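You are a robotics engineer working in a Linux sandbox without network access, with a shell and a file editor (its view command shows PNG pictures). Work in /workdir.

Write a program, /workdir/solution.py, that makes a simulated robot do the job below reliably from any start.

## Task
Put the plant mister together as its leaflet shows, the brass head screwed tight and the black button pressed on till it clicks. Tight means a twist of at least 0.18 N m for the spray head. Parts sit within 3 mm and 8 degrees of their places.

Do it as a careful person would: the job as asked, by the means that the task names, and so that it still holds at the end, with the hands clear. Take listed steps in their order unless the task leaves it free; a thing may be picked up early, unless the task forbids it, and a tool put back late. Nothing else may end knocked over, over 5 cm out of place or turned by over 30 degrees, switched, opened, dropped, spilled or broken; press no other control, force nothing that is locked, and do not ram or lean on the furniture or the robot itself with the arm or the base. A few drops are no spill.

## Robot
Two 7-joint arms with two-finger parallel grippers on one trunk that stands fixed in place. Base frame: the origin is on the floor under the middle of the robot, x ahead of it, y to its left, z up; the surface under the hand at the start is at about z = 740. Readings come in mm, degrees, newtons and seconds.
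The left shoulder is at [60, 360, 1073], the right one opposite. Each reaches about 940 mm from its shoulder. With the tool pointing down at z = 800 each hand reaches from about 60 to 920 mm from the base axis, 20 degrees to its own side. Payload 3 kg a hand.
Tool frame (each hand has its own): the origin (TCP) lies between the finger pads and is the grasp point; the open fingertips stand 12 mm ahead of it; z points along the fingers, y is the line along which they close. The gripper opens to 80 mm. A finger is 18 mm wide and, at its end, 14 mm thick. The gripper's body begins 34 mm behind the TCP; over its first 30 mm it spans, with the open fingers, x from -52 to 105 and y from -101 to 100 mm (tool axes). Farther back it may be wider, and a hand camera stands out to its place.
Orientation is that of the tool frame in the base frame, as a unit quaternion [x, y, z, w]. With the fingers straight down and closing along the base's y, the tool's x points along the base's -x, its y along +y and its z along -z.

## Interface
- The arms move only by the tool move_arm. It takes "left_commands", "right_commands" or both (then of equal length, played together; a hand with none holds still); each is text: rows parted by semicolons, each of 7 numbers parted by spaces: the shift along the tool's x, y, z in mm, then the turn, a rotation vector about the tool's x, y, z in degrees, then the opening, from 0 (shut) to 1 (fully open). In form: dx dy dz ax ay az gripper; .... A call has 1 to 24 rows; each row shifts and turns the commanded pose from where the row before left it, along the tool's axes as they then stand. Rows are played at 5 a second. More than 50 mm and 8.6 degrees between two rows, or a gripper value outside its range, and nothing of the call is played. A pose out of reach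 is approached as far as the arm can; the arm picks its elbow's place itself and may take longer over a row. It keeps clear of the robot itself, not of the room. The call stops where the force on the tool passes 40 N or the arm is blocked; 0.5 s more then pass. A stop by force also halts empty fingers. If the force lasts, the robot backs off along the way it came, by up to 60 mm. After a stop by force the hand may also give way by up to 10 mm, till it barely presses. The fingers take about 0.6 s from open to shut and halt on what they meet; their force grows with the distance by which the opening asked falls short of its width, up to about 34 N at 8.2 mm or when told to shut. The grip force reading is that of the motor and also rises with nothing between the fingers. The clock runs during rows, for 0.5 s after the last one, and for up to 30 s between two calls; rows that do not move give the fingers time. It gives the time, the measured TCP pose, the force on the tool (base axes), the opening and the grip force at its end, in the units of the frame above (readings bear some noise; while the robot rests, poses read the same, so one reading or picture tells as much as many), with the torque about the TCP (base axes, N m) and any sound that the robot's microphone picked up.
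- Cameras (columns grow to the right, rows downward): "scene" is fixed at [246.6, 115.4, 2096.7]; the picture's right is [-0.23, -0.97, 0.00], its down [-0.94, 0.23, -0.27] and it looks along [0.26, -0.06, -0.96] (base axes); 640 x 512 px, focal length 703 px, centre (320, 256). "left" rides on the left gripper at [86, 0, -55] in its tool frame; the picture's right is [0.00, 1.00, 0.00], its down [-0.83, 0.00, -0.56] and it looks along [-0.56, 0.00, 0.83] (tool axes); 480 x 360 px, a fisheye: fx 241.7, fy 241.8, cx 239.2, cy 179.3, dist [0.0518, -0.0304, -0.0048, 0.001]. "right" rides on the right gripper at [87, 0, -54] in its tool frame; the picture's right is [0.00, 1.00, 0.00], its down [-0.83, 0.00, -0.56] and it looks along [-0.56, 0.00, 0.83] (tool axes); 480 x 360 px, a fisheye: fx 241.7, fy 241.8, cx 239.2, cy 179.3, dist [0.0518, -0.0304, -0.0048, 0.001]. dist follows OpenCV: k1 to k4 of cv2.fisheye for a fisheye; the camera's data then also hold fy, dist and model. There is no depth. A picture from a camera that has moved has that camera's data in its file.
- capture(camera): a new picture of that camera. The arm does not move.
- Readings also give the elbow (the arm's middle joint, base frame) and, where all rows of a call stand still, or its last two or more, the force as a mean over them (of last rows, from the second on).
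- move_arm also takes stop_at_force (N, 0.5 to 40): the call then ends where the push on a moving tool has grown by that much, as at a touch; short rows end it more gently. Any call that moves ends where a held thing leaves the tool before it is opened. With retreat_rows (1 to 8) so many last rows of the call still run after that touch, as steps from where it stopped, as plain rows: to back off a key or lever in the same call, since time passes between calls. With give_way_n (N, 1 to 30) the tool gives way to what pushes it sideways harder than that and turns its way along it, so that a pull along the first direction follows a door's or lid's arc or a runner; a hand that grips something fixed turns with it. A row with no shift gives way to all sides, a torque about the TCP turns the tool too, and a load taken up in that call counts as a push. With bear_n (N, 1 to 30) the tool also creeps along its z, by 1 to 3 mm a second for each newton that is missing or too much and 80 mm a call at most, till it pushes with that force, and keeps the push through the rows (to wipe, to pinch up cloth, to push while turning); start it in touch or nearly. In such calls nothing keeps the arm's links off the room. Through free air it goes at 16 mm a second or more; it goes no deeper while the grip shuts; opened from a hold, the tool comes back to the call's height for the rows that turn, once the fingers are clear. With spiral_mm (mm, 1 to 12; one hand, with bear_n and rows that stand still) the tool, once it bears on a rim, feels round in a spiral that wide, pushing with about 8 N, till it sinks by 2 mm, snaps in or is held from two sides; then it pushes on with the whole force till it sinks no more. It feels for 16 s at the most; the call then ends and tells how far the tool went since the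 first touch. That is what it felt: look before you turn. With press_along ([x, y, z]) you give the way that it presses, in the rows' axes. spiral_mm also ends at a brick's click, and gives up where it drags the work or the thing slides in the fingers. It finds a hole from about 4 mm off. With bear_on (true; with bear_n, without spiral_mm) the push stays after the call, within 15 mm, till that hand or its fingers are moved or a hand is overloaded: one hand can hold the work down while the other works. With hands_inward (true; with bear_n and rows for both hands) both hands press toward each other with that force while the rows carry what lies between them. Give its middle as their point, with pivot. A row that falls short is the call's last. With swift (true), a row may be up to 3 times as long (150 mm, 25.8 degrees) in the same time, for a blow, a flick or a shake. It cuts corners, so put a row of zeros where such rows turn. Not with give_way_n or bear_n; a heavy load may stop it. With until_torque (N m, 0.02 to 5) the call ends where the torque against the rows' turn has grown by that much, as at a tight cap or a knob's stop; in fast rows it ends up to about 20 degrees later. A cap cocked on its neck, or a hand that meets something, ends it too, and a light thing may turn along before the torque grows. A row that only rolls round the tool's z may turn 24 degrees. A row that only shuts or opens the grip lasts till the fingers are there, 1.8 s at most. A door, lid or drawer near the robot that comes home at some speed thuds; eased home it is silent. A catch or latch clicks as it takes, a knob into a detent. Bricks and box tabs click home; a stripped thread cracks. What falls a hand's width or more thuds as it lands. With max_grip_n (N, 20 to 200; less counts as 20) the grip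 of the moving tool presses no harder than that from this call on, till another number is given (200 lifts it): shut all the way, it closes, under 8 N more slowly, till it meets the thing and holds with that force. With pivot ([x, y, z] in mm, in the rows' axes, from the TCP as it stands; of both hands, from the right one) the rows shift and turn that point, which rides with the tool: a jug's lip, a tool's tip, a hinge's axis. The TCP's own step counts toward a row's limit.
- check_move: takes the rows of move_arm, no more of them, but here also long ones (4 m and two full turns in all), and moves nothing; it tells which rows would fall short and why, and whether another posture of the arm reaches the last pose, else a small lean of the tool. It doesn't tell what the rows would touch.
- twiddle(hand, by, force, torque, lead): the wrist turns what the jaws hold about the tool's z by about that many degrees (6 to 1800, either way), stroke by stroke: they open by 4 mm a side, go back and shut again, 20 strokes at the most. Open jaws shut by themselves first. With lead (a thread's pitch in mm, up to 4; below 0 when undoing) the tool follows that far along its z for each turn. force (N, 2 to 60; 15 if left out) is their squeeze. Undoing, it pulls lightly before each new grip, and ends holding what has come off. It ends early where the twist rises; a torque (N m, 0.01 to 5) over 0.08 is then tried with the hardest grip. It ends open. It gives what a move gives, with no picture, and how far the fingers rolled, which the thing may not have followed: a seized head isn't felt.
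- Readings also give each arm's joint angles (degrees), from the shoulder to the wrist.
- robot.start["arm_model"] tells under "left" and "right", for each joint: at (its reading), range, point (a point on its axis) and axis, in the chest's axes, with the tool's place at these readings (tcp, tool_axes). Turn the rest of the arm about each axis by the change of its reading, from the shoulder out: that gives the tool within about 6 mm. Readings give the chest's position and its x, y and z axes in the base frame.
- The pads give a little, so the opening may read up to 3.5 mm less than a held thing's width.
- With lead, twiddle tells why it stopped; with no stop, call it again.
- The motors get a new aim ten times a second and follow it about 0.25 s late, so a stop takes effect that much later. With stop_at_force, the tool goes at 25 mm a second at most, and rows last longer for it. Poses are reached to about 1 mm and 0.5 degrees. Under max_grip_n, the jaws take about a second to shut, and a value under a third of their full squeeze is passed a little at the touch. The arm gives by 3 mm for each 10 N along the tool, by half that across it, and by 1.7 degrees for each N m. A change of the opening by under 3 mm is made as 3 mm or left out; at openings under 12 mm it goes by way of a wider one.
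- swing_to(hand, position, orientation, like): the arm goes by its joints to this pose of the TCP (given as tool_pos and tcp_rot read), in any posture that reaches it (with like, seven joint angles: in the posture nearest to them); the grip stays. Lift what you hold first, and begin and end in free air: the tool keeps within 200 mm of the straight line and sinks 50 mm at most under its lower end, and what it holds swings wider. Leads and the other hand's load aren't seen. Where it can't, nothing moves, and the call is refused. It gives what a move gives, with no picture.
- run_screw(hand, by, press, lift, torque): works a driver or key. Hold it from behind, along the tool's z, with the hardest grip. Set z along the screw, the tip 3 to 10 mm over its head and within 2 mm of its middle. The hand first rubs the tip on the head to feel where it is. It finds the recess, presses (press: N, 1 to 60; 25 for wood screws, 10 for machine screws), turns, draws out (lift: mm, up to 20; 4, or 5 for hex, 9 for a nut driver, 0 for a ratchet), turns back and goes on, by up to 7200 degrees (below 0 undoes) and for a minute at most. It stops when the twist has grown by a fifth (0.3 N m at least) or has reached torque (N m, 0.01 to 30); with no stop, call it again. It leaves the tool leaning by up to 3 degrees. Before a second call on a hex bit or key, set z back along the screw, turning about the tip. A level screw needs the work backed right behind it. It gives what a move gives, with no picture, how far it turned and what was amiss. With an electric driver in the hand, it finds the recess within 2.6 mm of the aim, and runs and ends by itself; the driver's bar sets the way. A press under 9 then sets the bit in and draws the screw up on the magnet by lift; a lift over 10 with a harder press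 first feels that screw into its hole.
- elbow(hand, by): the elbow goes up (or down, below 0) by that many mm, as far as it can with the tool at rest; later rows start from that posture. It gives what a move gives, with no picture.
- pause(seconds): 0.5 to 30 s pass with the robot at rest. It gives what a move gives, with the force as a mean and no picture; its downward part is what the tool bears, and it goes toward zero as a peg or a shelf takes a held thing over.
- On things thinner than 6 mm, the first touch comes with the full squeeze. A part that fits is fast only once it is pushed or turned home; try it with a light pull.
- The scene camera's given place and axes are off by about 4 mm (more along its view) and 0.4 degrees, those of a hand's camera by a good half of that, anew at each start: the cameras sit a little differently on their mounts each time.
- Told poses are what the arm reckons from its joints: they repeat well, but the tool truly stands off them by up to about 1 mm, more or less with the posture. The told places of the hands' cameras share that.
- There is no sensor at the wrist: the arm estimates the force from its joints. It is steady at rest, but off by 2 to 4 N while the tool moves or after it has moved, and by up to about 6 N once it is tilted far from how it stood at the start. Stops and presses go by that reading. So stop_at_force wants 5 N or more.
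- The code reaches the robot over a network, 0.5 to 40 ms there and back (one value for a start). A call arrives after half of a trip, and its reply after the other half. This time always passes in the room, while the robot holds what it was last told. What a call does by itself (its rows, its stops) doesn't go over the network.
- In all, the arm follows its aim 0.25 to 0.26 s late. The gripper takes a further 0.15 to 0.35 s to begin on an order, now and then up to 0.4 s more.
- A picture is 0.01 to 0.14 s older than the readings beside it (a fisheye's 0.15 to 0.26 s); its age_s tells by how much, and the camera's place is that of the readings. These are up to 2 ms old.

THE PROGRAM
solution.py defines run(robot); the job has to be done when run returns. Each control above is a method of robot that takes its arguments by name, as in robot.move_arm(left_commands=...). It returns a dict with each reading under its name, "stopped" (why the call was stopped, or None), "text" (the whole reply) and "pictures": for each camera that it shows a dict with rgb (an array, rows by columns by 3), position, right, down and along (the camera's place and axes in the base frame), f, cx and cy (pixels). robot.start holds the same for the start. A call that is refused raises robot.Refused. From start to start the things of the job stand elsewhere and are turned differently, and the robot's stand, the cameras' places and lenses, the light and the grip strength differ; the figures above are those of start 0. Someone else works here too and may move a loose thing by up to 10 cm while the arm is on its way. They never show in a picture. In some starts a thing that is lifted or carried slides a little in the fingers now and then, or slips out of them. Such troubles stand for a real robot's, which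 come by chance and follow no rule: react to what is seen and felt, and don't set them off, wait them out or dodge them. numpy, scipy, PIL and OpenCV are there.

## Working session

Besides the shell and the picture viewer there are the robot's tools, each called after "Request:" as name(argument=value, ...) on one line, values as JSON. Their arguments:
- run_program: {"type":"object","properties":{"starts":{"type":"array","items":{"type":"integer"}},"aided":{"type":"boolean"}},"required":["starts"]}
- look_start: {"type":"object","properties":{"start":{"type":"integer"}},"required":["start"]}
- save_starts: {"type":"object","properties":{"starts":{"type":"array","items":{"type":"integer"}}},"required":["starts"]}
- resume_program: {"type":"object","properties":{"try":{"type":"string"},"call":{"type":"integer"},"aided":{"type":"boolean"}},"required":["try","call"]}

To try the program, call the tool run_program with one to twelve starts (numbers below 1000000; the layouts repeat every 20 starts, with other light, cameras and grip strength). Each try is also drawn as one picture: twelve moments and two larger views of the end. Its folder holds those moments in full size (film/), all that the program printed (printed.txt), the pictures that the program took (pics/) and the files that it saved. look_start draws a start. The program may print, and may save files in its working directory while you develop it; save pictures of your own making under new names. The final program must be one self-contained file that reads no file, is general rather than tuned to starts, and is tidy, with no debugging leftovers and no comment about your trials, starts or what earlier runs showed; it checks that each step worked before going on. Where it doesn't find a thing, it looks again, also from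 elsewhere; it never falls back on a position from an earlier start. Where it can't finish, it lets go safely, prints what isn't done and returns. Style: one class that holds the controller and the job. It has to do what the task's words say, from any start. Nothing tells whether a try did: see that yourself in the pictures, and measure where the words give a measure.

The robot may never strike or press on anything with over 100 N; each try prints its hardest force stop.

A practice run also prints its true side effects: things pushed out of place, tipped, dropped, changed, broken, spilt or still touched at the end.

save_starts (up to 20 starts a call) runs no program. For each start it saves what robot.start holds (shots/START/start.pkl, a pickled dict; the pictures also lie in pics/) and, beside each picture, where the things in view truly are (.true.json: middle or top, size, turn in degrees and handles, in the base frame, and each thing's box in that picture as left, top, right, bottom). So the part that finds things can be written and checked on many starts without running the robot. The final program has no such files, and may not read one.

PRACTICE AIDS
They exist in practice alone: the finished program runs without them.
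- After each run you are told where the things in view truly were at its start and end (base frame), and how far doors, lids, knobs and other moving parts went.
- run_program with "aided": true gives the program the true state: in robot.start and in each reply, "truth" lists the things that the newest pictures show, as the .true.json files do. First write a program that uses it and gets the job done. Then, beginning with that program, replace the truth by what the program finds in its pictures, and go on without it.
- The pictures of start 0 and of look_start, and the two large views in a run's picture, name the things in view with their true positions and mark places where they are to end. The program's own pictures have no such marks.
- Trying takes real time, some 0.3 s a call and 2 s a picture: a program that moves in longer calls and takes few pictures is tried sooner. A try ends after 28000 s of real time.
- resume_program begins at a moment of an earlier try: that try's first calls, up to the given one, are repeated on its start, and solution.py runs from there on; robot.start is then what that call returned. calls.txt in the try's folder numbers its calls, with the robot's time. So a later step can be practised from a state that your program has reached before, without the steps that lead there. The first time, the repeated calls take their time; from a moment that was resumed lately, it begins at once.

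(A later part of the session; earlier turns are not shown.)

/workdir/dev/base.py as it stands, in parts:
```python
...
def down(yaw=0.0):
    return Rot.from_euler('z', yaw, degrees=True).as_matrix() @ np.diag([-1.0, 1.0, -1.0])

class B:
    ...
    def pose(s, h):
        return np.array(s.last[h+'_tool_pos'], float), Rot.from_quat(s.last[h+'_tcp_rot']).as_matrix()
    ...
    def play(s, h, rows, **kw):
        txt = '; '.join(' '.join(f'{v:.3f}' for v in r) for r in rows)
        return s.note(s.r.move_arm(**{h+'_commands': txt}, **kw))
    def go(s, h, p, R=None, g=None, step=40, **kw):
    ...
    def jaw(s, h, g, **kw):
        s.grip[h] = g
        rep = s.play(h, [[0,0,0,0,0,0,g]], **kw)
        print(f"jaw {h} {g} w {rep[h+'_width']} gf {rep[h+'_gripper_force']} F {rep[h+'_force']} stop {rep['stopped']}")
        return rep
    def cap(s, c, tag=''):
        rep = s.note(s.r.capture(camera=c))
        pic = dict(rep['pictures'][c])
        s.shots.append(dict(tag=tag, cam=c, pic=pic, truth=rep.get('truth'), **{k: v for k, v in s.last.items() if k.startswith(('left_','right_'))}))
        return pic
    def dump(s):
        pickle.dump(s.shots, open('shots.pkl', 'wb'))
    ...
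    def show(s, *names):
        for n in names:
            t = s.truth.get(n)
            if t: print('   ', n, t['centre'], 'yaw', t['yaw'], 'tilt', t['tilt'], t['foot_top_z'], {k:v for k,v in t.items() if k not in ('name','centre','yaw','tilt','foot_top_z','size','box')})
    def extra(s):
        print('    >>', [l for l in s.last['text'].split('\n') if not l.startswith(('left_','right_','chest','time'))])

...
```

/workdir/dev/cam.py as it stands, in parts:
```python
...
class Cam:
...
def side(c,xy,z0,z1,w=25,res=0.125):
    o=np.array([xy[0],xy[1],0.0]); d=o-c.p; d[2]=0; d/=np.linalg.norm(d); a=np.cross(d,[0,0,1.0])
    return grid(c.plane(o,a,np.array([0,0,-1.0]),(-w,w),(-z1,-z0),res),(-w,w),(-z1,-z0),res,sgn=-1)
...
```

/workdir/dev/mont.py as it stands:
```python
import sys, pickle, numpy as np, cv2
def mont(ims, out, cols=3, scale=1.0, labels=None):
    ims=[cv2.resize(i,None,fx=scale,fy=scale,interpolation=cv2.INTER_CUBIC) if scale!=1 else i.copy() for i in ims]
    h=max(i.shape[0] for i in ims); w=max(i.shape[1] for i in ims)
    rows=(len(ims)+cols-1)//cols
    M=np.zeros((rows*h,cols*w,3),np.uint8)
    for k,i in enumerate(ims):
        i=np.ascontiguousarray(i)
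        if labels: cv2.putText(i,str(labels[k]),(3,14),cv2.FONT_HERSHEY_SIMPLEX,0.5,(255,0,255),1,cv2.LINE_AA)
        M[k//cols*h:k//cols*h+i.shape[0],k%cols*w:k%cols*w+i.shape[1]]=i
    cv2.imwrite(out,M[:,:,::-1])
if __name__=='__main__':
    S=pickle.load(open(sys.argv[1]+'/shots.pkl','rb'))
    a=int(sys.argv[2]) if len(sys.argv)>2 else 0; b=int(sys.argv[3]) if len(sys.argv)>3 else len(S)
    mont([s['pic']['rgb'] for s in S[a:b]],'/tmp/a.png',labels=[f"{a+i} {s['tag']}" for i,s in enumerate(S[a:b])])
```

```bash
cd /workdir; cut -c1-200 runs/006_start0/printed.txt | head -14;  cat > /tmp/m.py <<'EOF'
import sys; sys.path.insert(0,'dev')
from cam import *; from mont import mont; import pickle
S=pickle.load(open('runs/006_start0/shots.pkl','rb'))
for i,s in enumerate(S): print(i,s['tag'],s['cam'],s['right_tool_pos'])
ims=[side(Cam(S[3]['pic']),(522,-134),865,925,w=45,res=0.19), side(Cam(S[4]['pic']),(522,-134),865,925,w=45,res=0.19), side(Cam(S[-2]['pic']),(594,-36),840,915,w=45,res=0.19)]
ims+=[cv2.resize(S[i]['pic']['rgb'][120:300,120:360],None,fx=2,fy=2,interpolation=cv2.INTER_CUBIC) for i in (1,8,len(S)-1)]
mont(ims,'/tmp/a.png',cols=3)
EOF
python3 /tmp/m.py
```

```text
go left [ 594.  -36. 1000.] err [-0.5 -0.7 -0.2] rot 0.36 F [0.7, 0.0, 0.2] M [-0.07, 0.27, -0.05] w 32.2 gf 0.1 stop None t 49.6
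go left [ 560.  250. 1050.] err [-0.3 -0.3  0.9] rot 0.12 F [0.4, -2.2, 0.4] M [0.14, 0.3, -0.12] w 80.0 gf 0.1 stop None t 52.0
go right [ 530. -200. 1000.] err [ 0.1 -0.3 -0.4] rot 0.20 F [-0.1, 0.5, -1.2] M [-0.11, 0.01, 0.03] w 80.0 gf 0.1 stop None t 53.1
go right [ 522. -134.  950.] err [0.1 0.3 0. ] rot 0.16 F [1.0, 0.1, -1.5] M [0.06, 0.05, 0.13] w 80.0 gf 0.0 stop None t 54.7
go right [ 522. -134.  810.] err [ 0.3 -0.2  0.9] rot 0.16 F [-0.1, 0.1, 0.4] M [-0.06, -0.02, 0.19] w 80.0 gf 0.1 stop None t 56.1
go right [ 522. -134.  760.] err [-0.3 -0.2 -0.8] rot 0.20 F [0.5, 0.5, -0.2] M [-0.16, 0.06, 0.16] w 80.0 gf 0.0 stop None t 57.1
jaw right 0 w 36.2 gf 29.2 F [-0.2, 0.5, -0.7] stop None
jaw right 0 w 36.2 gf 29.3 F [-0.2, 0.3, -0.6] stop None
go right [ 522. -134.  900.] err [-0.3 -0.7  0. ] rot 0.49 F [0.1, -0.2, -1.6] M [-0.05, 0.05, -0.06] w 36.0 gf 29.2 stop None t 61.4
    spray head [522.0, -145.0, 897.0] yaw 90.0 tilt 0 [881.0, 913.0] {}
go left [600. 100. 950.] err [ 0.7  0.2 -0.4] rot 0.34 F [2.7, -0.2, -0.7] M [-0.15, 0.32, -0.14] w 80.0 gf 0.2 stop None t 63.8
go right [ 522. -134.  900.] err [0.4 0.6 0.5] rot 0.34 F [0.8, -0.2, -1.3] M [0.06, 0.2, 0.0] w 36.0 gf 29.8 stop None t 66.7
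    spray head [512.0, -133.0, 898.0] yaw 0.0 tilt 0 [881.0, 914.0] {}
go left [630. 190. 950.] err [-0.7  0.4  0.6] rot 0.22 F [2.8, -0.6, -0.3] M [-0.11, 0.34, -0.13] w 80.0 gf 0.2 stop None t 67.9
0 head right [522.3, -134.2, 810.9]
1 head right [521.7, -134.2, 759.2]
2 head up right [521.7, -134.7, 900.0]
3 obs left [522.0, -134.8, 900.1]
4 obs left [522.4, -133.4, 900.5]
5 obs left [593.6, -35.2, 950.1]
6 over right [593.6, -35.2, 950.1]
7 obs left [594.2, -36.3, 934.5]
8 over right [594.2, -36.3, 934.5]
9 obs left [594.2, -35.7, 904.6]
10 obs left [594.8, -36.0, 885.3]
11 obs left [593.6, -36.5, 876.7]
12 obs left [594.4, -36.1, 877.1]
13 down right [594.4, -36.1, 877.1]
```

View /tmp/a.png

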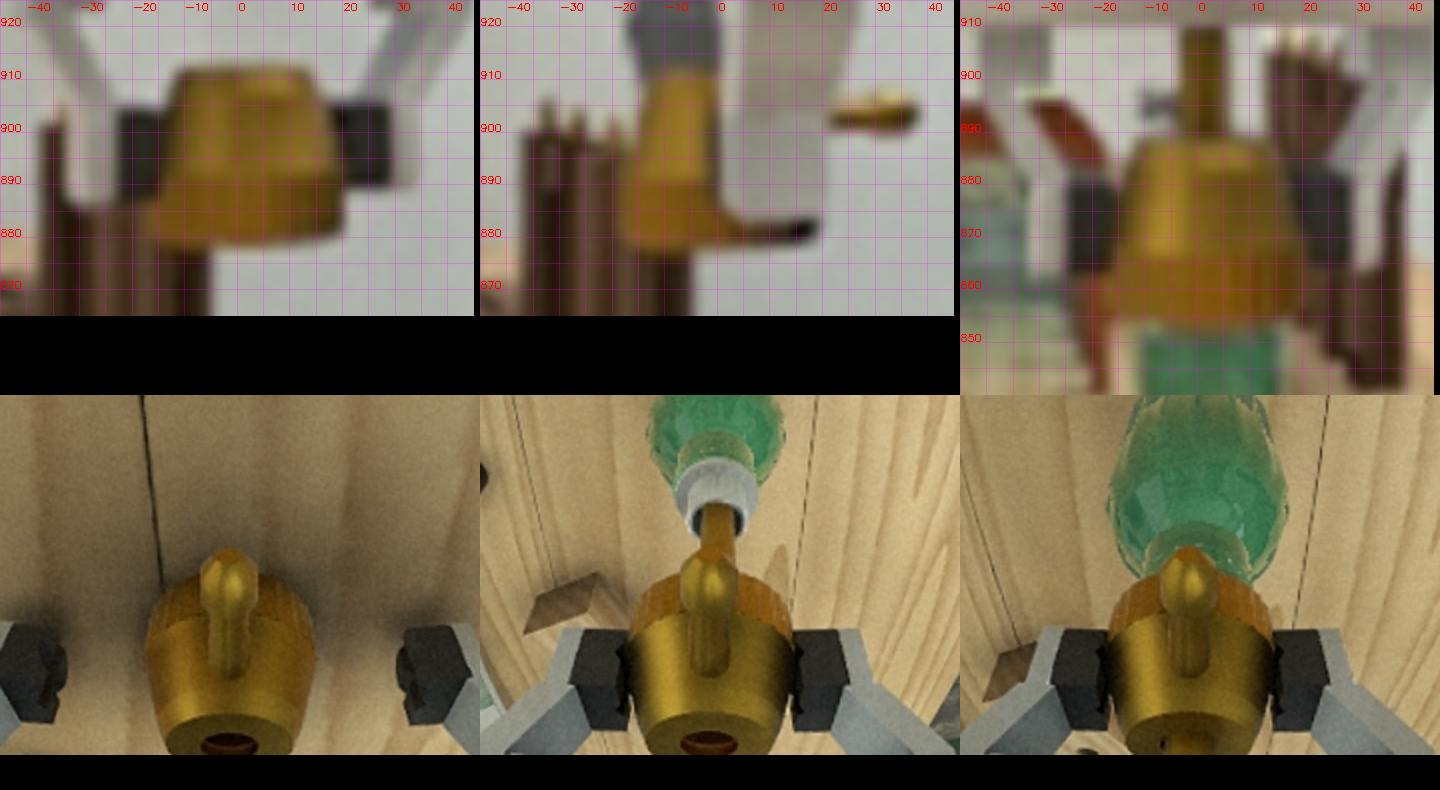

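```bash
cd /workdir; tail -3 runs/006_start0/calls.txt; cat dev/base.py > solution.py; cat >> solution.py <<'EOF'

def run(robot):
    b = B(robot); b.grip['right']=0
    bot=np.array([594,-36.0,0]); R=down(90)
    b.cap('left','obs')
    for f in (5,10,20):
        b.play('right',[[0,0,0,0,0,0,0]]*8,bear_n=f); print(f,b.last['right_tool_pos'],b.last['right_force']); b.extra(); b.show('spray head','pump plunger')
    b.cap('left','obs')
    b.go('right',[594,-36,879],R)
    b.jaw('right',1); b.show('spray head','pump plunger'); b.extra()
    b.go('right',[594,-36,900],R); b.show('spray head','pump plunger')
    b.cap('left','obs'); b.cap('right','')
    b.go('right',[594,-36,880],R)
    for f in (5,10,20):
        b.play('right',[[0,0,0,0,0,0,1]]*8,bear_n=f); print(f,b.last['right_tool_pos'],b.last['right_force']); b.extra(); b.show('spray head','pump plunger')
    b.cap('left','obs')
    b.go('right',[594,-36,900],R); b.show('spray head','pump plunger')
    b.dump()
EOF
```

```text
92 79.1 s move_arm
93 79.1 s capture
94 79.2 s capture
```

Request:
resume_program(try="runs/006_start0", call=92, aided=true)

```text
start 0: the program ran to its end; ended at 99 s after 16 calls; force stops 0; side effects: none; picture: runs/007_start0/film.png
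truly, at the start (base frame, mm): mister bottle middle [594.0, -36.0, 797.0], turned 178.0 degrees; pump barrel middle [649.0, 225.0, 807.0], turned -63.0 degrees; pump spring middle [669.0, 180.0, 788.0], turned -63.0 degrees; pump plunger middle [692.0, 136.0, 793.0], turned -63.0 degrees; spray head middle [522.0, -145.0, 756.0], turned 89.0 degrees; thumb button middle [753.0, 20.0, 748.0], turned -58.0 degrees; corner post middle [487.0, -310.0, 819.0], turned 0.0 degrees; corner post middle [487.0, -360.0, 819.0], turned -90.0 degrees; corner post middle [487.0, -410.0, 819.0], turned -90.0 degrees; clear pane middle [637.0, -319.0, 803.0], turned 0.0 degrees; clear pane middle [637.0, -363.0, 803.0], turned 0.0 degrees; corner post middle [487.0, -460.0, 819.0], turned 180.0 degrees; post holder middle [487.0, -385.0, 753.0], turned -90.0 degrees; clear pane middle [637.0, -407.0, 803.0], turned 0.0 degrees; clear pane middle [637.0, -451.0, 803.0], turned 0.0 degrees; pane holder middle [637.0, -385.0, 753.0], turned -90.0 degrees
truly, at the end (base frame, mm): mister bottle middle [594.0, -36.0, 797.0], turned 178.0 degrees; pump plunger middle [594.0, -36.0, 881.0], turned -110.0 degrees; spray head middle [595.0, -47.0, 868.0], turned 93.0 degrees; thumb button middle [753.0, 20.0, 748.0], turned -58.0 degrees; pump parts holder middle [669.0, 180.0, 761.0], turned -63.0 degrees; clear pane middle [637.0, -319.0, 803.0], turned 0.0 degrees; corner post middle [487.0, -310.0, 819.0], turned 0.0 degrees; mister leaflet middle [897.0, 98.0, 873.0], turned -92.0 degrees; clear pane middle [637.0, -363.0, 803.0], turned 0.0 degrees; corner post middle [487.0, -360.0, 819.0], turned -90.0 degrees; pane holder middle [637.0, -385.0, 753.0], turned -90.0 degrees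; clear pane middle [637.0, -407.0, 803.0], turned 0.0 degrees; post holder middle [487.0, -385.0, 753.0], turned -90.0 degrees; corner post middle [487.0, -410.0, 819.0], turned -90.0 degrees; clear pane middle [637.0, -451.0, 803.0], turned 0.0 degrees; corner post middle [487.0, -460.0, 819.0], turned 180.0 degrees
40 N']
    spray head [594.0, -46.0, 873.0] yaw 89.0 tilt 1 [857.0, 890.0] {}
    pump plunger [594.0, -36.0, 880.0] yaw -112.0 tilt 0 [849.0, 911.0] {}
20 [594.8, -35.0, 876.6] [-3.9, -1.2, 21.1]
    >> ["right joints allow a turn about the tool's z of: [210.0, -180.0]", 'stops so far: 1, the hardest at 40 N']
    spray head [595.0, -45.0, 873.0] yaw 89.0 tilt 1 [857.0, 890.0] {}
    pump plunger [595.0, -35.0, 880.0] yaw -112.0 tilt 0 [849.0, 911.0] {}
go right [594. -36. 879.] err [ 0.1 -0.2 -2.8] rot 0.23 F [0.3, 0.2, 17.0] M [-0.16, 0.16, 0.1] w 36.0 gf 29.7 stop None t 86.4
jaw right 1 w 80.0 gf 0.1 F [1.0, -0.6, 1.5] stop None
    spray head [591.0, -47.0, 869.0] yaw 93.0 tilt 1 [852.0, 885.0] {}
    pump plunger [590.0, -36.0, 881.0] yaw -110.0 tilt 3 [850.0, 913.0] {}
    >> ["right joints allow a turn about the tool's z of: [210.0, -180.0]", 'stops so far: 1, the hardest at 40 N']
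go right [594. -36. 900.] err [ -2.1  -1.1 -11.1] rot 0.83 F [-0.1, 0.6, 0.0] M [-0.05, 0.0, 0.04] w 80.0 gf 0.2 stop None t 90.2
    spray head [595.0, -47.0, 868.0] yaw 93.0 tilt 0 [852.0, 884.0] {}
    pump plunger [594.0, -36.0, 881.0] yaw -110.0 tilt 0 [850.0, 912.0] {}
go right [594. -36. 880.] err [-0.2  0.3  0.2] rot 0.36 F [0.0, -0.6, 0.4] M [0.0, -0.06, 0.26] w 80.0 gf 0.1 stop None t 91.0
5 [594.6, -35.6, 876.6] [-0.3, 0.2, 4.7]
    >> ["right joints allow a turn about the tool's z of: [210.0, -180.0]", 'stops so far: 1, the hardest at 40 N']
    spray head [595.0, -47.0, 868.0] yaw 93.0 tilt 0 [852.0, 884.0] {}
    pump plunger [594.0, -35.0, 881.0] yaw -110.0 tilt 0 [850.0, 912.0] {}
10 [595.2, -35.0, 876.6] [-0.5, -1.2, 9.2]
    >> ["right joints allow a turn about the tool's z of: [210.0, -180.0]", 'stops so far: 1, the hardest at 40 N']
    spray head [595.0, -47.0, 868.0] yaw 93.0 tilt 0 [852.0, 884.0] {}
    pump plunger [595.0, -35.0, 880.0] yaw -110.0 tilt 1 [849.0, 911.0] {}
20 [596.7, -34.4, 876.4] [-3.2, -0.9, 19.3]
    >> ["right joints allow a turn about the tool's z of: [210.0, -180.0]", 'stops so far: 1, the hardest at 40 N']
    spray head [595.0, -46.0, 868.0] yaw 93.0 tilt 0 [852.0, 884.0] {}
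    pump plunger [595.0, -35.0, 880.0] yaw -110.0 tilt 2 [849.0, 911.0] {}
go right [594. -36. 900.] err [ -1.9  -1.2 -10.3] rot 0.82 F [-0.4, -0.2, -1.5] M [-0.1, 0.14, -0.01] w 80.0 gf 0.0 stop None t 99.0
    spray head [595.0, -47.0, 868.0] yaw 93.0 tilt 0 [852.0, 884.0] {}
    pump plunger [594.0, -36.0, 881.0] yaw -110.0 tilt 0 [850.0, 912.0] {}
```

```bash
cd /workdir
tail -2 runs/007_start0/calls.txt; cat dev/base.py > solution.py; cat >> solution.py <<'EOF'

def run(robot):
    b = B(robot); b.grip['right']=1
    b.cap('left','obs')
    yaw=93
    for k in range(4):
        b.go('right',[594,-36,905],down(93),g=1)
        b.go('right',[594,-36,905],down(93),g=1)
        b.go('right',[594,-36,880],down(93))
        b.jaw('right',0,max_grip_n=200); b.show('spray head')
        for i in range(4):
            rep=b.play('right',[[0,0,0,0,0,9,0]]*5,until_torque=0.3)
            print(rep['right_tool_pos'],rep['right_force'],rep['right_moment'],rep['right_width'],rep['right_gripper_force'],rep['stopped']); b.show('spray head','mister bottle')
            if rep['stopped']: break
        b.cap('left','obs')
        b.jaw('right',1); b.show('spray head','mister bottle')
        b.go('right',[594,-36,905])
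        if rep['stopped'] or k==1: break
    b.dump()
EOF
```

```text
107 97.5 s capture
108 99.0 s move_arm
```

Request:
resume_program(try="runs/007_start0", call=108, aided=true)

```text
start 0: the program ran to its end; ended at 124 s after 23 calls; force stops 0; side effects: none; picture: runs/008_start0/film.png
truly, at the start (base frame, mm): mister bottle middle [594.0, -36.0, 797.0], turned 178.0 degrees; pump barrel middle [649.0, 225.0, 807.0], turned -63.0 degrees; pump spring middle [669.0, 180.0, 788.0], turned -63.0 degrees; pump plunger middle [692.0, 136.0, 793.0], turned -63.0 degrees; spray head middle [522.0, -145.0, 756.0], turned 89.0 degrees; thumb button middle [753.0, 20.0, 748.0], turned -58.0 degrees; corner post middle [487.0, -310.0, 819.0], turned 0.0 degrees; corner post middle [487.0, -360.0, 819.0], turned -90.0 degrees; corner post middle [487.0, -410.0, 819.0], turned -90.0 degrees; clear pane middle [637.0, -319.0, 803.0], turned 0.0 degrees; clear pane middle [637.0, -363.0, 803.0], turned 0.0 degrees; corner post middle [487.0, -460.0, 819.0], turned 180.0 degrees; post holder middle [487.0, -385.0, 753.0], turned -90.0 degrees; clear pane middle [637.0, -407.0, 803.0], turned 0.0 degrees; clear pane middle [637.0, -451.0, 803.0], turned 0.0 degrees; pane holder middle [637.0, -385.0, 753.0], turned -90.0 degrees
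truly, at the end (base frame, mm): mister bottle middle [595.0, -36.0, 797.0], turned 160.0 degrees; pump plunger middle [595.0, -36.0, 881.0], turned -128.0 degrees; spray head middle [594.0, -25.0, 867.0], turned -87.0 degrees; thumb button middle [753.0, 20.0, 748.0], turned -58.0 degrees; pump parts holder middle [669.0, 180.0, 761.0], turned -63.0 degrees; mister leaflet middle [897.0, 98.0, 873.0], turned -92.0 degrees; clear pane middle [637.0, -319.0, 803.0], turned 0.0 degrees; corner post middle [487.0, -310.0, 819.0], turned 0.0 degrees; clear pane middle [637.0, -363.0, 803.0], turned 0.0 degrees; corner post middle [487.0, -360.0, 819.0], turned -90.0 degrees; pane holder middle [637.0, -385.0, 753.0], turned -90.0 degrees; clear pane middle [637.0, -407.0, 803.0], turned 0.0 degrees; post holder middle [487.0, -385.0, 753.0], turned -90.0 degrees; corner post middle [487.0, -410.0, 819.0], turned -90.0 degrees; clear pane middle [637.0, -451.0, 803.0], turned 0.0 degrees; corner post middle [487.0, -460.0, 819.0], turned 180.0 degrees
 -2.1, 3.5] [0.2, 0.12, 0.1] 32.8 34.6 None
    spray head [587.0, -29.0, 867.0] yaw -42.0 tilt 0 [851.0, 883.0] {}
    mister bottle [595.0, -36.0, 798.0] yaw 169.0 tilt 0 [740.0, 855.0] {}
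[593.8, -35.6, 881.5] [0.6, -0.4, 3.2] [-0.01, -0.04, 0.14] 32.5 34.0 None
    spray head [594.0, -25.0, 867.0] yaw -87.0 tilt 0 [851.0, 883.0] {}
    mister bottle [595.0, -36.0, 798.0] yaw 160.0 tilt 0 [740.0, 855.0] {}
jaw right 1 w 80.0 gf 0.1 F [-0.9, -0.3, -1.3] stop None
    spray head [594.0, -25.0, 867.0] yaw -87.0 tilt 0 [851.0, 883.0] {}
    mister bottle [595.0, -36.0, 797.0] yaw 160.0 tilt 0 [740.0, 855.0] {}
go right [594. -36. 905.] err [ 0.6 -0.5 -2.2] rot 0.52 F [-0.2, 0.7, -0.5] M [-0.05, 0.16, 0.01] w 80.0 gf 0.2 stop None t 113.5
go right [594. -36. 905.] err [-0.5 -0.2 -1.5] rot 139.10 F [-0.2, -1.1, -1.3] M [-0.03, 0.09, 0.05] w 80.0 gf 0.1 stop None t 115.6
go right [594. -36. 905.] err [-0.2 -0.5 -1.8] rot 138.59 F [-1.4, -0.8, -0.6] M [-0.04, -0.01, 0.15] w 80.0 gf 0.0 stop None t 116.3
go right [594. -36. 880.] err [-0.4 -0.5 23.3] rot 138.59 F [-1.3, -0.7, -0.4] M [-0.05, 0.0, 0.15] w 80.0 gf 0.0 stop None t 117.1
jaw right 0 w 9.3 gf 33.8 F [-1.3, -0.7, -0.2] stop None
    spray head [594.0, -25.0, 867.0] yaw -87.0 tilt 0 [851.0, 883.0] {}
[593.6, -36.5, 903.4] [-1.3, -0.7, -0.3] [-0.05, 0.0, 0.15] 9.3 33.9 None
    spray head [594.0, -25.0, 867.0] yaw -87.0 tilt 0 [851.0, 883.0] {}
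    mister bottle [595.0, -36.0, 797.0] yaw 160.0 tilt 0 [740.0, 855.0] {}
[593.6, -36.5, 903.4] [-1.2, -1.0, -0.3] [-0.02, 0.01, 0.16] 9.3 34.2 None
    spray head [594.0, -25.0, 867.0] yaw -87.0 tilt 0 [851.0, 883.0] {}
    mister bottle [595.0, -36.0, 797.0] yaw 160.0 tilt 0 [740.0, 855.0] {}
[593.6, -36.5, 903.4] [-1.3, -0.8, -0.3] [-0.03, -0.01, 0.15] 9.3 34.2 None
    spray head [594.0, -25.0, 867.0] yaw -87.0 tilt 0 [851.0, 883.0] {}
    mister bottle [595.0, -36.0, 797.0] yaw 160.0 tilt 0 [740.0, 855.0] {}
[593.6, -36.5, 903.4] [-1.5, -0.8, -0.3] [-0.03, -0.02, 0.15] 9.3 34.5 None
    spray head [594.0, -25.0, 867.0] yaw -87.0 tilt 0 [851.0, 883.0] {}
    mister bottle [595.0, -36.0, 797.0] yaw 160.0 tilt 0 [740.0, 855.0] {}
jaw right 1 w 80.0 gf 0.1 F [-1.2, -0.7, -0.4] stop None
    spray head [594.0, -25.0, 867.0] yaw -87.0 tilt 0 [851.0, 883.0] {}
    mister bottle [595.0, -36.0, 797.0] yaw 160.0 tilt 0 [740.0, 855.0] {}
go right [594. -36. 905.] err [ 0.1  0.4 -0.2] rot 0.16 F [-0.5, -0.7, -1.3] M [-0.09, -0.07, 0.01] w 80.0 gf 0.0 stop None t 123.9
```

```bash
cd /workdir; cut -c1-200 $(ls -d runs/* | tail -1)/printed.txt
```

```text
go right [594. -36. 905.] err [-0.5 -0.3 -1.4] rot 0.30 F [-0.8, -0.3, -1.2] M [-0.07, -0.01, 0.1] w 80.0 gf 0.0 stop None t 99.8
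go right [594. -36. 905.] err [0.6 0.5 0.7] rot 0.54 F [0.4, 1.3, -1.1] M [-0.17, 0.09, 0.09] w 80.0 gf 0.1 stop None t 101.3
go right [594. -36. 880.] err [-0.6  0.  -0.3] rot 0.27 F [0.0, 0.1, -1.8] M [-0.07, 0.03, 0.27] w 80.0 gf 0.1 stop None t 102.2
jaw right 0 w 33.6 gf 34.2 F [-0.8, -0.7, 1.4] stop None
    spray head [594.0, -47.0, 868.0] yaw 93.0 tilt 0 [852.0, 884.0] {}
[593.3, -35.9, 880.3] [0.1, -0.4, 2.6] [0.04, 0.1, -0.01] 33.6 33.6 None
    spray head [587.0, -44.0, 868.0] yaw 48.0 tilt 0 [852.0, 884.0] {}
    mister bottle [594.0, -35.0, 797.0] yaw 178.0 tilt 0 [740.0, 855.0] {}
[593.6, -36.0, 880.6] [-1.3, 0.1, 1.5] [0.01, -0.08, 0.06] 33.3 34.1 None
    spray head [583.0, -36.0, 868.0] yaw 3.0 tilt 0 [852.0, 884.0] {}
    mister bottle [594.0, -36.0, 798.0] yaw 175.0 tilt 0 [740.0, 855.0] {}
[594.3, -36.1, 881.2] [1.1, -2.1, 3.5] [0.2, 0.12, 0.1] 32.8 34.6 None
    spray head [587.0, -29.0, 867.0] yaw -42.0 tilt 0 [851.0, 883.0] {}
    mister bottle [595.0, -36.0, 798.0] yaw 169.0 tilt 0 [740.0, 855.0] {}
[593.8, -35.6, 881.5] [0.6, -0.4, 3.2] [-0.01, -0.04, 0.14] 32.5 34.0 None
    spray head [594.0, -25.0, 867.0] yaw -87.0 tilt 0 [851.0, 883.0] {}
    mister bottle [595.0, -36.0, 798.0] yaw 160.0 tilt 0 [740.0, 855.0] {}
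jaw right 1 w 80.0 gf 0.1 F [-0.9, -0.3, -1.3] stop None
    spray head [594.0, -25.0, 867.0] yaw -87.0 tilt 0 [851.0, 883.0] {}
    mister bottle [595.0, -36.0, 797.0] yaw 160.0 tilt 0 [740.0, 855.0] {}
go right [594. -36. 905.] err [ 0.6 -0.5 -2.2] rot 0.52 F [-0.2, 0.7, -0.5] M [-0.05, 0.16, 0.01] w 80.0 gf 0.2 stop None t 113.5
go right [594. -36. 905.] err [-0.5 -0.2 -1.5] rot 139.10 F [-0.2, -1.1, -1.3] M [-0.03, 0.09, 0.05] w 80.0 gf 0.1 stop None t 115.6
go right [594. -36. 905.] err [-0.2 -0.5 -1.8] rot 138.59 F [-1.4, -0.8, -0.6] M [-0.04, -0.01, 0.15] w 80.0 gf 0.0 stop None t 116.3
go right [594. -36. 880.] err [-0.4 -0.5 23.3] rot 138.59 F [-1.3, -0.7, -0.4] M [-0.05, 0.0, 0.15] w 80.0 gf 0.0 stop None t 117.1
jaw right 0 w 9.3 gf 33.8 F [-1.3, -0.7, -0.2] stop None
    spray head [594.0, -25.0, 867.0] yaw -87.0 tilt 0 [851.0, 883.0] {}
[593.6, -36.5, 903.4] [-1.3, -0.7, -0.3] [-0.05, 0.0, 0.15] 9.3 33.9 None
    spray head [594.0, -25.0, 867.0] yaw -87.0 tilt 0 [851.0, 883.0] {}
    mister bottle [595.0, -36.0, 797.0] yaw 160.0 tilt 0 [740.0, 855.0] {}
[593.6, -36.5, 903.4] [-1.2, -1.0, -0.3] [-0.02, 0.01, 0.16] 9.3 34.2 None
    spray head [594.0, -25.0, 867.0] yaw -87.0 tilt 0 [851.0, 883.0] {}
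    mister bottle [595.0, -36.0, 797.0] yaw 160.0 tilt 0 [740.0, 855.0] {}
[593.6, -36.5, 903.4] [-1.3, -0.8, -0.3] [-0.03, -0.01, 0.15] 9.3 34.2 None
    spray head [594.0, -25.0, 867.0] yaw -87.0 tilt 0 [851.0, 883.0] {}
    mister bottle [595.0, -36.0, 797.0] yaw 160.0 tilt 0 [740.0, 855.0] {}
[593.6, -36.5, 903.4] [-1.5, -0.8, -0.3] [-0.03, -0.02, 0.15] 9.3 34.5 None
    spray head [594.0, -25.0, 867.0] yaw -87.0 tilt 0 [851.0, 883.0] {}
    mister bottle [595.0, -36.0, 797.0] yaw 160.0 tilt 0 [740.0, 855.0] {}
jaw right 1 w 80.0 gf 0.1 F [-1.2, -0.7, -0.4] stop None
    spray head [594.0, -25.0, 867.0] yaw -87.0 tilt 0 [851.0, 883.0] {}
    mister bottle [595.0, -36.0, 797.0] yaw 160.0 tilt 0 [740.0, 855.0] {}
go right [594. -36. 905.] err [ 0.1  0.4 -0.2] rot 0.16 F [-0.5, -0.7, -1.3] M [-0.09, -0.07, 0.01] w 80.0 gf 0.0 stop None t 123.9
```

```bash
cd /workdir; cat runs/008_start0/calls.txt | tail -24 | head -14; cat dev/base.py > solution.py; cat >> solution.py <<'EOF'

def run(robot):
    b = B(robot); b.grip['right']=1
    b.cap('left','obs')
    def roll(a,g):
        n=int(np.ceil(abs(a)/20)); return b.play('right',[[0,0,0,0,0,a/n,g]]*n)
    def yaw_now():
        R=b.pose('right')[1]; return np.degrees(np.arctan2(-R[1,0],-R[0,0]))
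    for k in range(7):
        b.go('right',[594,-36,905],g=1)
        roll(-180,1)
        y=b.truth['spray head']['yaw']; y=(y-yaw_now()+90)%180-90+yaw_now()
        b.go('right',[594,-36,905],down(y))
        b.go('right',[594,-36,879.5],down(y))
        b.jaw('right',0,max_grip_n=200); b.show('spray head')
        for i in range(6):
            rep=b.play('right',[[0,0,0,0,0,6,0]]*5,bear_n=10)
            print(rep['right_tool_pos'],round(yaw_now(),1),rep['right_force'],rep['right_moment'],rep['right_width'],rep['stopped'],b.truth['spray head']['foot_top_z'],b.truth['spray head']['yaw'],b.truth['mister bottle']['yaw'],b.truth['mister bottle']['centre'])
            if 'sound' in rep['text'] or 'hear' in rep['text']: b.extra()
            if rep['stopped']: break
        b.extra()
        b.cap('left','obs')
        b.jaw('right',1); b.show('spray head','mister bottle')
        b.go('right',[594,-36,905])
        if rep['stopped'] or abs(b.truth['mister bottle']['yaw']-160)>60: break
    b.dump()
EOF
```

```text
108 99.0 s move_arm
109 99.0 s capture
110 99.8 s move_arm
111 101.3 s move_arm
112 102.2 s move_arm
113 103.7 s move_arm
114 105.3 s move_arm
115 107.6 s move_arm
116 109.2 s move_arm
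117 110.7 s move_arm
118 110.8 s capture
119 112.8 s move_arm
120 113.5 s move_arm
121 115.6 s move_arm
```

Request:
resume_program(try="runs/008_start0", call=120, aided=true)

```text
start 0: the program ran to its end; ended at 227 s after 85 calls; force stops 0; side effects: none; picture: runs/009_start0/film.png
truly, at the start (base frame, mm): mister bottle middle [594.0, -36.0, 797.0], turned 178.0 degrees; pump barrel middle [649.0, 225.0, 807.0], turned -63.0 degrees; pump spring middle [669.0, 180.0, 788.0], turned -63.0 degrees; pump plunger middle [692.0, 136.0, 793.0], turned -63.0 degrees; spray head middle [522.0, -145.0, 756.0], turned 89.0 degrees; thumb button middle [753.0, 20.0, 748.0], turned -58.0 degrees; corner post middle [487.0, -310.0, 819.0], turned 0.0 degrees; corner post middle [487.0, -360.0, 819.0], turned -90.0 degrees; corner post middle [487.0, -410.0, 819.0], turned -90.0 degrees; clear pane middle [637.0, -319.0, 803.0], turned 0.0 degrees; clear pane middle [637.0, -363.0, 803.0], turned 0.0 degrees; corner post middle [487.0, -460.0, 819.0], turned 180.0 degrees; post holder middle [487.0, -385.0, 753.0], turned -90.0 degrees; clear pane middle [637.0, -407.0, 803.0], turned 0.0 degrees; clear pane middle [637.0, -451.0, 803.0], turned 0.0 degrees; pane holder middle [637.0, -385.0, 753.0], turned -90.0 degrees
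truly, at the end (base frame, mm): mister bottle middle [595.0, -36.0, 797.0], turned 6.0 degrees; pump plunger middle [595.0, -35.0, 881.0], turned 71.0 degrees; spray head middle [594.0, -25.0, 861.0], turned -85.0 degrees; thumb button middle [753.0, 20.0, 748.0], turned -58.0 degrees; pump parts holder middle [669.0, 180.0, 761.0], turned -63.0 degrees; clear pane middle [637.0, -319.0, 803.0], turned 0.0 degrees; mister leaflet middle [897.0, 98.0, 873.0], turned -92.0 degrees; corner post middle [487.0, -310.0, 819.0], turned 0.0 degrees; clear pane middle [637.0, -363.0, 803.0], turned 0.0 degrees; corner post middle [487.0, -360.0, 819.0], turned -90.0 degrees; pane holder middle [637.0, -385.0, 753.0], turned -90.0 degrees; clear pane middle [637.0, -407.0, 803.0], turned 0.0 degrees; post holder middle [487.0, -385.0, 753.0], turned -90.0 degrees; corner post middle [487.0, -410.0, 819.0], turned -90.0 degrees; clear pane middle [637.0, -451.0, 803.0], turned 0.0 degrees; corner post middle [487.0, -460.0, 819.0], turned 180.0 degrees
34.4, 880.8] -26.2 [-2.1, -0.2, 9.8] [0.08, 0.09, 0.15] 29.3 None [845.0, 877.0] 154.0 153.0 [595.0, -35.0, 798.0]
[594.2, -34.6, 880.8] -55.9 [0.4, 1.5, 9.3] [-0.07, 0.14, 0.12] 29.3 None [845.0, 877.0] 124.0 153.0 [595.0, -35.0, 798.0]
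[594.8, -34.5, 880.4] -85.9 [-1.1, 1.0, 12.4] [-0.09, 0.03, 0.05] 29.3 None [845.0, 877.0] 94.0 152.0 [595.0, -35.0, 797.0]
    >> ["right joints allow a turn about the tool's z of: [30.0, -360.0]", 'stops so far: 1, the hardest at 40 N']
jaw right 1 w 79.5 gf 0.0 F [-0.3, -0.2, -0.7] stop None
    spray head [596.0, -46.0, 861.0] yaw 94.0 tilt 0 [845.0, 877.0] {}
    mister bottle [595.0, -35.0, 797.0] yaw 152.0 tilt 0 [740.0, 855.0] {}
go right [594. -36. 905.] err [-1.3 -2.2 -8.9] rot 0.00 F [0.1, 0.5, -0.3] M [-0.11, 0.15, 0.06] w 79.5 gf 0.0 stop None t 208.7
go right [594. -36. 905.] err [-0.7 -0.1  0.2] rot 0.00 F [0.7, 0.2, -0.3] M [0.05, 0.06, -0.01] w 79.5 gf 0.1 stop None t 209.4
go right [594. -36. 905.] err [ 0.   0.  -0.2] rot 0.20 F [-0.2, -0.9, -0.8] M [0.09, 0.1, 0.03] w 79.5 gf 0.1 stop None t 212.7
go right [594.  -36.  879.5] err [0.3 0.4 1. ] rot 0.43 F [-0.9, -0.3, 0.1] M [0.0, -0.08, -0.09] w 79.5 gf 0.1 stop None t 213.4
jaw right 0 w 28.7 gf 33.8 F [0.7, -1.4, 2.4] stop None
    spray head [595.0, -46.0, 861.0] yaw 94.0 tilt 0 [845.0, 877.0] {}
[594.0, -35.3, 881.3] 64.0 [-1.1, 0.3, 10.1] [-0.11, 0.01, 0.03] 28.7 None [845.0, 877.0] 64.0 151.0 [595.0, -34.0, 797.0]
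[594.5, -34.8, 882.3] 34.0 [-0.4, -0.5, 10.1] [-0.03, 0.08, 0.08] 28.1 None [845.0, 877.0] 35.0 124.0 [596.0, -34.0, 797.0]
[594.7, -34.8, 882.7] 4.1 [-1.1, 0.3, 9.3] [0.1, 0.0, 0.14] 27.8 None [845.0, 877.0] 5.0 95.0 [596.0, -34.0, 797.0]
[594.6, -35.5, 883.4] -26.2 [1.6, -2.0, 9.9] [-0.11, 0.3, 0.15] 27.5 None [845.0, 877.0] -25.0 65.0 [596.0, -36.0, 797.0]
[595.5, -34.9, 883.4] -55.9 [-0.6, -0.2, 9.3] [-0.03, -0.09, 0.12] 27.5 None [845.0, 877.0] -55.0 36.0 [596.0, -35.0, 797.0]
[594.8, -34.9, 883.7] -86.2 [0.3, -0.9, 9.4] [-0.07, 0.16, 0.16] 27.3 None [845.0, 877.0] -85.0 6.0 [595.0, -36.0, 797.0]
    >> ["right joints allow a turn about the tool's z of: [30.0, -360.0]", 'stops so far: 1, the hardest at 40 N']
jaw right 1 w 79.5 gf 0.1 F [0.4, -0.6, -0.9] stop None
    spray head [594.0, -25.0, 861.0] yaw -85.0 tilt 0 [845.0, 877.0] {}
    mister bottle [595.0, -36.0, 797.0] yaw 6.0 tilt 0 [740.0, 855.0] {}
go right [594. -36. 905.] err [-1.4 -0.6 -6.1] rot 0.00 F [0.4, 0.1, -1.3] M [-0.03, 0.3, 0.04] w 79.5 gf 0.1 stop None t 227.2
```

```bash
cd /workdir; cut -c1-200 $(ls -d runs/* | tail -1)/printed.txt | grep -v '^go'
```

```text
jaw right 0 w 32.5 gf 34.2 F [-0.1, 0.6, 2.2] stop None
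    spray head [594.0, -25.0, 867.0] yaw -87.0 tilt 0 [851.0, 883.0] {}
[594.4, -36.3, 880.7] 63.3 [-0.7, -0.9, 10.6] [-0.03, 0.18, 0.02] 32.5 None [851.0, 883.0] -117.0 160.0 [595.0, -36.0, 797.0]
[594.5, -36.0, 880.7] 33.0 [-1.9, -3.0, 10.2] [-0.15, -0.03, 0.14] 32.5 None [851.0, 883.0] -147.0 160.0 [595.0, -36.0, 798.0]
[594.4, -35.6, 880.8] 3.0 [-1.9, -1.8, 11.5] [0.04, -0.07, 0.15] 32.5 None [850.0, 883.0] -177.0 159.0 [595.0, -35.0, 798.0]
[594.3, -35.5, 880.7] -26.8 [-0.2, 0.4, 9.9] [0.0, 0.31, 0.17] 32.5 None [850.0, 882.0] 153.0 159.0 [595.0, -35.0, 797.0]
[594.9, -35.3, 880.6] -57.0 [-2.9, -0.5, 11.9] [-0.1, -0.03, 0.09] 32.2 None [850.0, 882.0] 123.0 159.0 [595.0, -35.0, 798.0]
[594.7, -35.4, 880.5] -86.9 [-0.5, 0.5, 8.3] [-0.11, -0.12, 0.17] 32.2 None [850.0, 882.0] 93.0 159.0 [595.0, -35.0, 797.0]
    >> ["right joints allow a turn about the tool's z of: [30.0, -360.0]", 'stops so far: 1, the hardest at 40 N']
jaw right 1 w 80.0 gf 0.1 F [-1.1, -0.6, -0.5] stop None
    spray head [596.0, -46.0, 866.0] yaw 93.0 tilt 0 [850.0, 882.0] {}
    mister bottle [595.0, -35.0, 797.0] yaw 159.0 tilt 0 [740.0, 855.0] {}
jaw right 0 w 32.2 gf 32.6 F [1.0, -0.6, 1.5] stop None
    spray head [595.0, -46.0, 866.0] yaw 93.0 tilt 0 [850.0, 882.0] {}
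[594.4, -35.8, 880.3] 63.0 [0.3, 0.2, 7.9] [-0.02, 0.14, 0.19] 32.2 None [850.0, 882.0] 63.0 158.0 [595.0, -35.0, 797.0]
[594.5, -35.8, 880.2] 32.8 [-0.1, -0.9, 10.3] [-0.13, -0.12, 0.12] 32.2 None [849.0, 881.0] 33.0 158.0 [595.0, -35.0, 797.0]
[594.2, -35.9, 880.1] 3.0 [1.7, -0.4, 8.6] [-0.03, 0.02, 0.14] 31.9 None [849.0, 881.0] 3.0 158.0 [595.0, -35.0, 798.0]
[594.5, -35.0, 880.0] -26.8 [0.3, -1.3, 8.4] [-0.07, 0.12, 0.2] 31.9 None [849.0, 881.0] -27.0 158.0 [595.0, -35.0, 798.0]
[594.4, -35.6, 880.0] -57.1 [0.3, 0.2, 10.1] [-0.13, 0.15, 0.11] 31.9 None [849.0, 881.0] -57.0 158.0 [595.0, -35.0, 797.0]
[594.5, -35.5, 879.9] -86.8 [-0.7, -0.9, 9.4] [0.18, 0.06, 0.0] 31.9 None [849.0, 881.0] -87.0 158.0 [595.0, -35.0, 797.0]
    >> ["right joints allow a turn about the tool's z of: [30.0, -360.0]", 'stops so far: 1, the hardest at 40 N']
jaw right 1 w 80.0 gf 0.1 F [-0.4, -1.3, -1.1] stop None
    spray head [594.0, -24.0, 865.0] yaw -87.0 tilt 0 [849.0, 881.0] {}
    mister bottle [595.0, -35.0, 797.0] yaw 158.0 tilt 0 [740.0, 855.0] {}
jaw right 0 w 31.3 gf 34.1 F [0.5, 0.6, 1.6] stop None
    spray head [594.0, -24.0, 865.0] yaw -87.0 tilt 0 [849.0, 881.0] {}
[594.7, -35.3, 880.9] 62.8 [-2.2, -1.1, 10.7] [-0.08, -0.08, 0.14] 31.3 None [848.0, 881.0] -117.0 157.0 [595.0, -35.0, 798.0]
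[594.6, -35.7, 880.7] 33.2 [-1.4, 0.0, 10.0] [-0.15, 0.03, 0.18] 31.3 None [848.0, 880.0] -146.0 157.0 [595.0, -35.0, 797.0]
[594.3, -35.4, 880.5] 3.2 [-1.0, -1.9, 10.4] [0.1, 0.02, 0.23] 31.3 None [848.0, 880.0] -177.0 157.0 [595.0, -35.0, 797.0]
[594.7, -35.3, 880.4] -26.8 [-1.7, 0.6, 9.1] [-0.12, 0.08, 0.08] 31.0 None [848.0, 880.0] 153.0 157.0 [595.0, -35.0, 797.0]
[594.7, -35.0, 880.2] -56.9 [0.3, 1.1, 9.4] [-0.02, 0.21, 0.1] 31.0 None [848.0, 880.0] 123.0 157.0 [595.0, -35.0, 797.0]
[595.1, -34.8, 880.0] -86.9 [-0.7, 0.0, 10.9] [0.09, -0.04, -0.01] 31.0 None [847.0, 879.0] 93.0 156.0 [595.0, -35.0, 797.0]
    >> ["right joints allow a turn about the tool's z of: [30.0, -360.0]", 'stops so far: 1, the hardest at 40 N']
jaw right 1 w 80.0 gf 0.1 F [-0.3, 1.5, -1.4] stop None
    spray head [596.0, -46.0, 863.0] yaw 93.0 tilt 0 [847.0, 879.0] {}
    mister bottle [595.0, -35.0, 797.0] yaw 156.0 tilt 0 [740.0, 855.0] {}
jaw right 0 w 30.7 gf 33.6 F [0.0, -0.4, 2.9] stop None
    spray head [596.0, -46.0, 863.0] yaw 93.0 tilt 0 [847.0, 879.0] {}
[594.8, -35.4, 880.2] 63.0 [-2.6, -0.4, 9.2] [-0.11, 0.06, 0.07] 30.7 None [847.0, 879.0] 63.0 156.0 [595.0, -35.0, 798.0]
[594.9, -35.7, 880.1] 33.0 [-1.1, -0.3, 9.4] [-0.17, 0.05, 0.05] 30.7 None [847.0, 879.0] 33.0 156.0 [595.0, -35.0, 798.0]
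[594.5, -35.1, 879.9] 3.3 [-2.3, -1.2, 10.4] [-0.11, 0.16, 0.21] 30.7 None [847.0, 879.0] 4.0 156.0 [595.0, -35.0, 798.0]
[594.8, -34.6, 879.8] -26.8 [-3.1, -0.8, 10.7] [-0.06, 0.18, 0.18] 30.7 None [847.0, 879.0] -27.0 155.0 [595.0, -35.0, 797.0]
[595.3, -34.9, 879.7] -56.8 [-1.5, 2.0, 8.5] [-0.06, -0.01, 0.07] 30.7 None [846.0, 879.0] -57.0 155.0 [596.0, -35.0, 798.0]
[595.1, -34.4, 879.7] -86.7 [-1.0, -0.1, 9.7] [-0.04, 0.12, 0.14] 30.4 None [846.0, 878.0] -86.0 155.0 [596.0, -35.0, 797.0]
    >> ["right joints allow a turn about the tool's z of: [30.0, -360.0]", 'stops so far: 1, the hardest at 40 N']
jaw right 1 w 80.0 gf 0.2 F [-0.5, -0.1, -0.9] stop None
    spray head [595.0, -24.0, 862.0] yaw -86.0 tilt 0 [846.0, 878.0] {}
    mister bottle [595.0, -35.0, 797.0] yaw 155.0 tilt 0 [740.0, 855.0] {}
jaw right 0 w 29.6 gf 34.0 F [0.4, -0.1, 1.6] stop None
    spray head [594.0, -24.0, 862.0] yaw -86.0 tilt 0 [846.0, 878.0] {}
[594.1, -35.6, 881.3] 63.8 [-0.5, -1.7, 9.3] [-0.1, -0.01, -0.08] 29.6 None [846.0, 878.0] -116.0 154.0 [595.0, -35.0, 798.0]
[594.0, -35.2, 881.1] 33.9 [-0.9, -1.0, 11.0] [-0.21, 0.25, 0.17] 29.6 None [846.0, 878.0] -146.0 153.0 [595.0, -35.0, 798.0]
[593.9, -35.1, 881.0] 4.0 [-0.4, -0.5, 8.3] [0.0, 0.11, 0.18] 29.3 None [845.0, 878.0] -176.0 153.0 [595.0, -35.0, 797.0]
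[594.4, -34.4, 880.8] -26.2 [-2.1, -0.2, 9.8] [0.08, 0.09, 0.15] 29.3 None [845.0, 877.0] 154.0 153.0 [595.0, -35.0, 798.0]
[594.2, -34.6, 880.8] -55.9 [0.4, 1.5, 9.3] [-0.07, 0.14, 0.12] 29.3 None [845.0, 877.0] 124.0 153.0 [595.0, -35.0, 798.0]
[594.8, -34.5, 880.4] -85.9 [-1.1, 1.0, 12.4] [-0.09, 0.03, 0.05] 29.3 None [845.0, 877.0] 94.0 152.0 [595.0, -35.0, 797.0]
    >> ["right joints allow a turn about the tool's z of: [30.0, -360.0]", 'stops so far: 1, the hardest at 40 N']
jaw right 1 w 79.5 gf 0.0 F [-0.3, -0.2, -0.7] stop None
    spray head [596.0, -46.0, 861.0] yaw 94.0 tilt 0 [845.0, 877.0] {}
    mister bottle [595.0, -35.0, 797.0] yaw 152.0 tilt 0 [740.0, 855.0] {}
jaw right 0 w 28.7 gf 33.8 F [0.7, -1.4, 2.4] stop None
    spray head [595.0, -46.0, 861.0] yaw 94.0 tilt 0 [845.0, 877.0] {}
[594.0, -35.3, 881.3] 64.0 [-1.1, 0.3, 10.1] [-0.11, 0.01, 0.03] 28.7 None [845.0, 877.0] 64.0 151.0 [595.0, -34.0, 797.0]
[594.5, -34.8, 882.3] 34.0 [-0.4, -0.5, 10.1] [-0.03, 0.08, 0.08] 28.1 None [845.0, 877.0] 35.0 124.0 [596.0, -34.0, 797.0]
[594.7, -34.8, 882.7] 4.1 [-1.1, 0.3, 9.3] [0.1, 0.0, 0.14] 27.8 None [845.0, 877.0] 5.0 95.0 [596.0, -34.0, 797.0]
[594.6, -35.5, 883.4] -26.2 [1.6, -2.0, 9.9] [-0.11, 0.3, 0.15] 27.5 None [845.0, 877.0] -25.0 65.0 [596.0, -36.0, 797.0]
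[595.5, -34.9, 883.4] -55.9 [-0.6, -0.2, 9.3] [-0.03, -0.09, 0.12] 27.5 None [845.0, 877.0] -55.0 36.0 [596.0, -35.0, 797.0]
[594.8, -34.9, 883.7] -86.2 [0.3, -0.9, 9.4] [-0.07, 0.16, 0.16] 27.3 None [845.0, 877.0] -85.0 6.0 [595.0, -36.0, 797.0]
    >> ["right joints allow a turn about the tool's z of: [30.0, -360.0]", 'stops so far: 1, the hardest at 40 N']
jaw right 1 w 79.5 gf 0.1 F [0.4, -0.6, -0.9] stop None
    spray head [594.0, -25.0, 861.0] yaw -85.0 tilt 0 [845.0, 877.0] {}
    mister bottle [595.0, -36.0, 797.0] yaw 6.0 tilt 0 [740.0, 855.0] {}
```

```bash
cd /workdir
tail -1 runs/009_start0/calls.txt; cat dev/base.py > solution.py; cat >> solution.py <<'EOF'

def run(robot):
    b = B(robot); b.grip['right']=1
    def roll(a,g):
        n=int(np.ceil(abs(a)/20)); return b.play('right',[[0,0,0,0,0,a/n,g]]*n)
    def yaw_now():
        R=b.pose('right')[1]; return np.degrees(np.arctan2(-R[1,0],-R[0,0]))
    b.cap('left')
    b.go('right',[595,-36,905],g=1)
    roll(-180,1)
    y=b.truth['spray head']['yaw']; y=(y-yaw_now()+90)%180-90+yaw_now()
    b.go('right',[595,-36,905],down(y))
    for th in (0.05,0.1,0.15):
        rep=b.play('right',[[0,0,0,0,0,3,1]]*10,until_torque=th); print('free',th,round(yaw_now(),1),rep['right_moment'],rep['stopped'])
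        b.go('right',[595,-36,905],down(y))
    b.go('right',[595,-36,879],down(y))
    b.jaw('right',0,max_grip_n=200); b.show('spray head')
    for f,th in [(20,0.4),(30,0.4),(30,0.3),(30,0.25),(30,0.2),(30,0.15)]:
        b.play('right',[[0,0,0,0,0,0,0]]*5,bear_n=f)
        rep=b.play('right',[[0,0,0,0,0,2,0]]*12,bear_n=f,until_torque=th)
        print(f,th,rep['right_tool_pos'],round(yaw_now(),1),rep['right_force'],rep['right_moment'],rep['right_width'],rep['stopped'],b.truth['spray head']['foot_top_z'],b.truth['spray head']['yaw'],b.truth['mister bottle']['yaw'],b.truth['spray head']['yaw']-b.truth['mister bottle']['yaw'],b.truth['mister bottle']['centre'])
    b.extra()
    b.jaw('right',1); b.show('spray head','mister bottle')
    b.go('right',[595,-36,905])
EOF
```

```text
205 227.2 s move_arm
```

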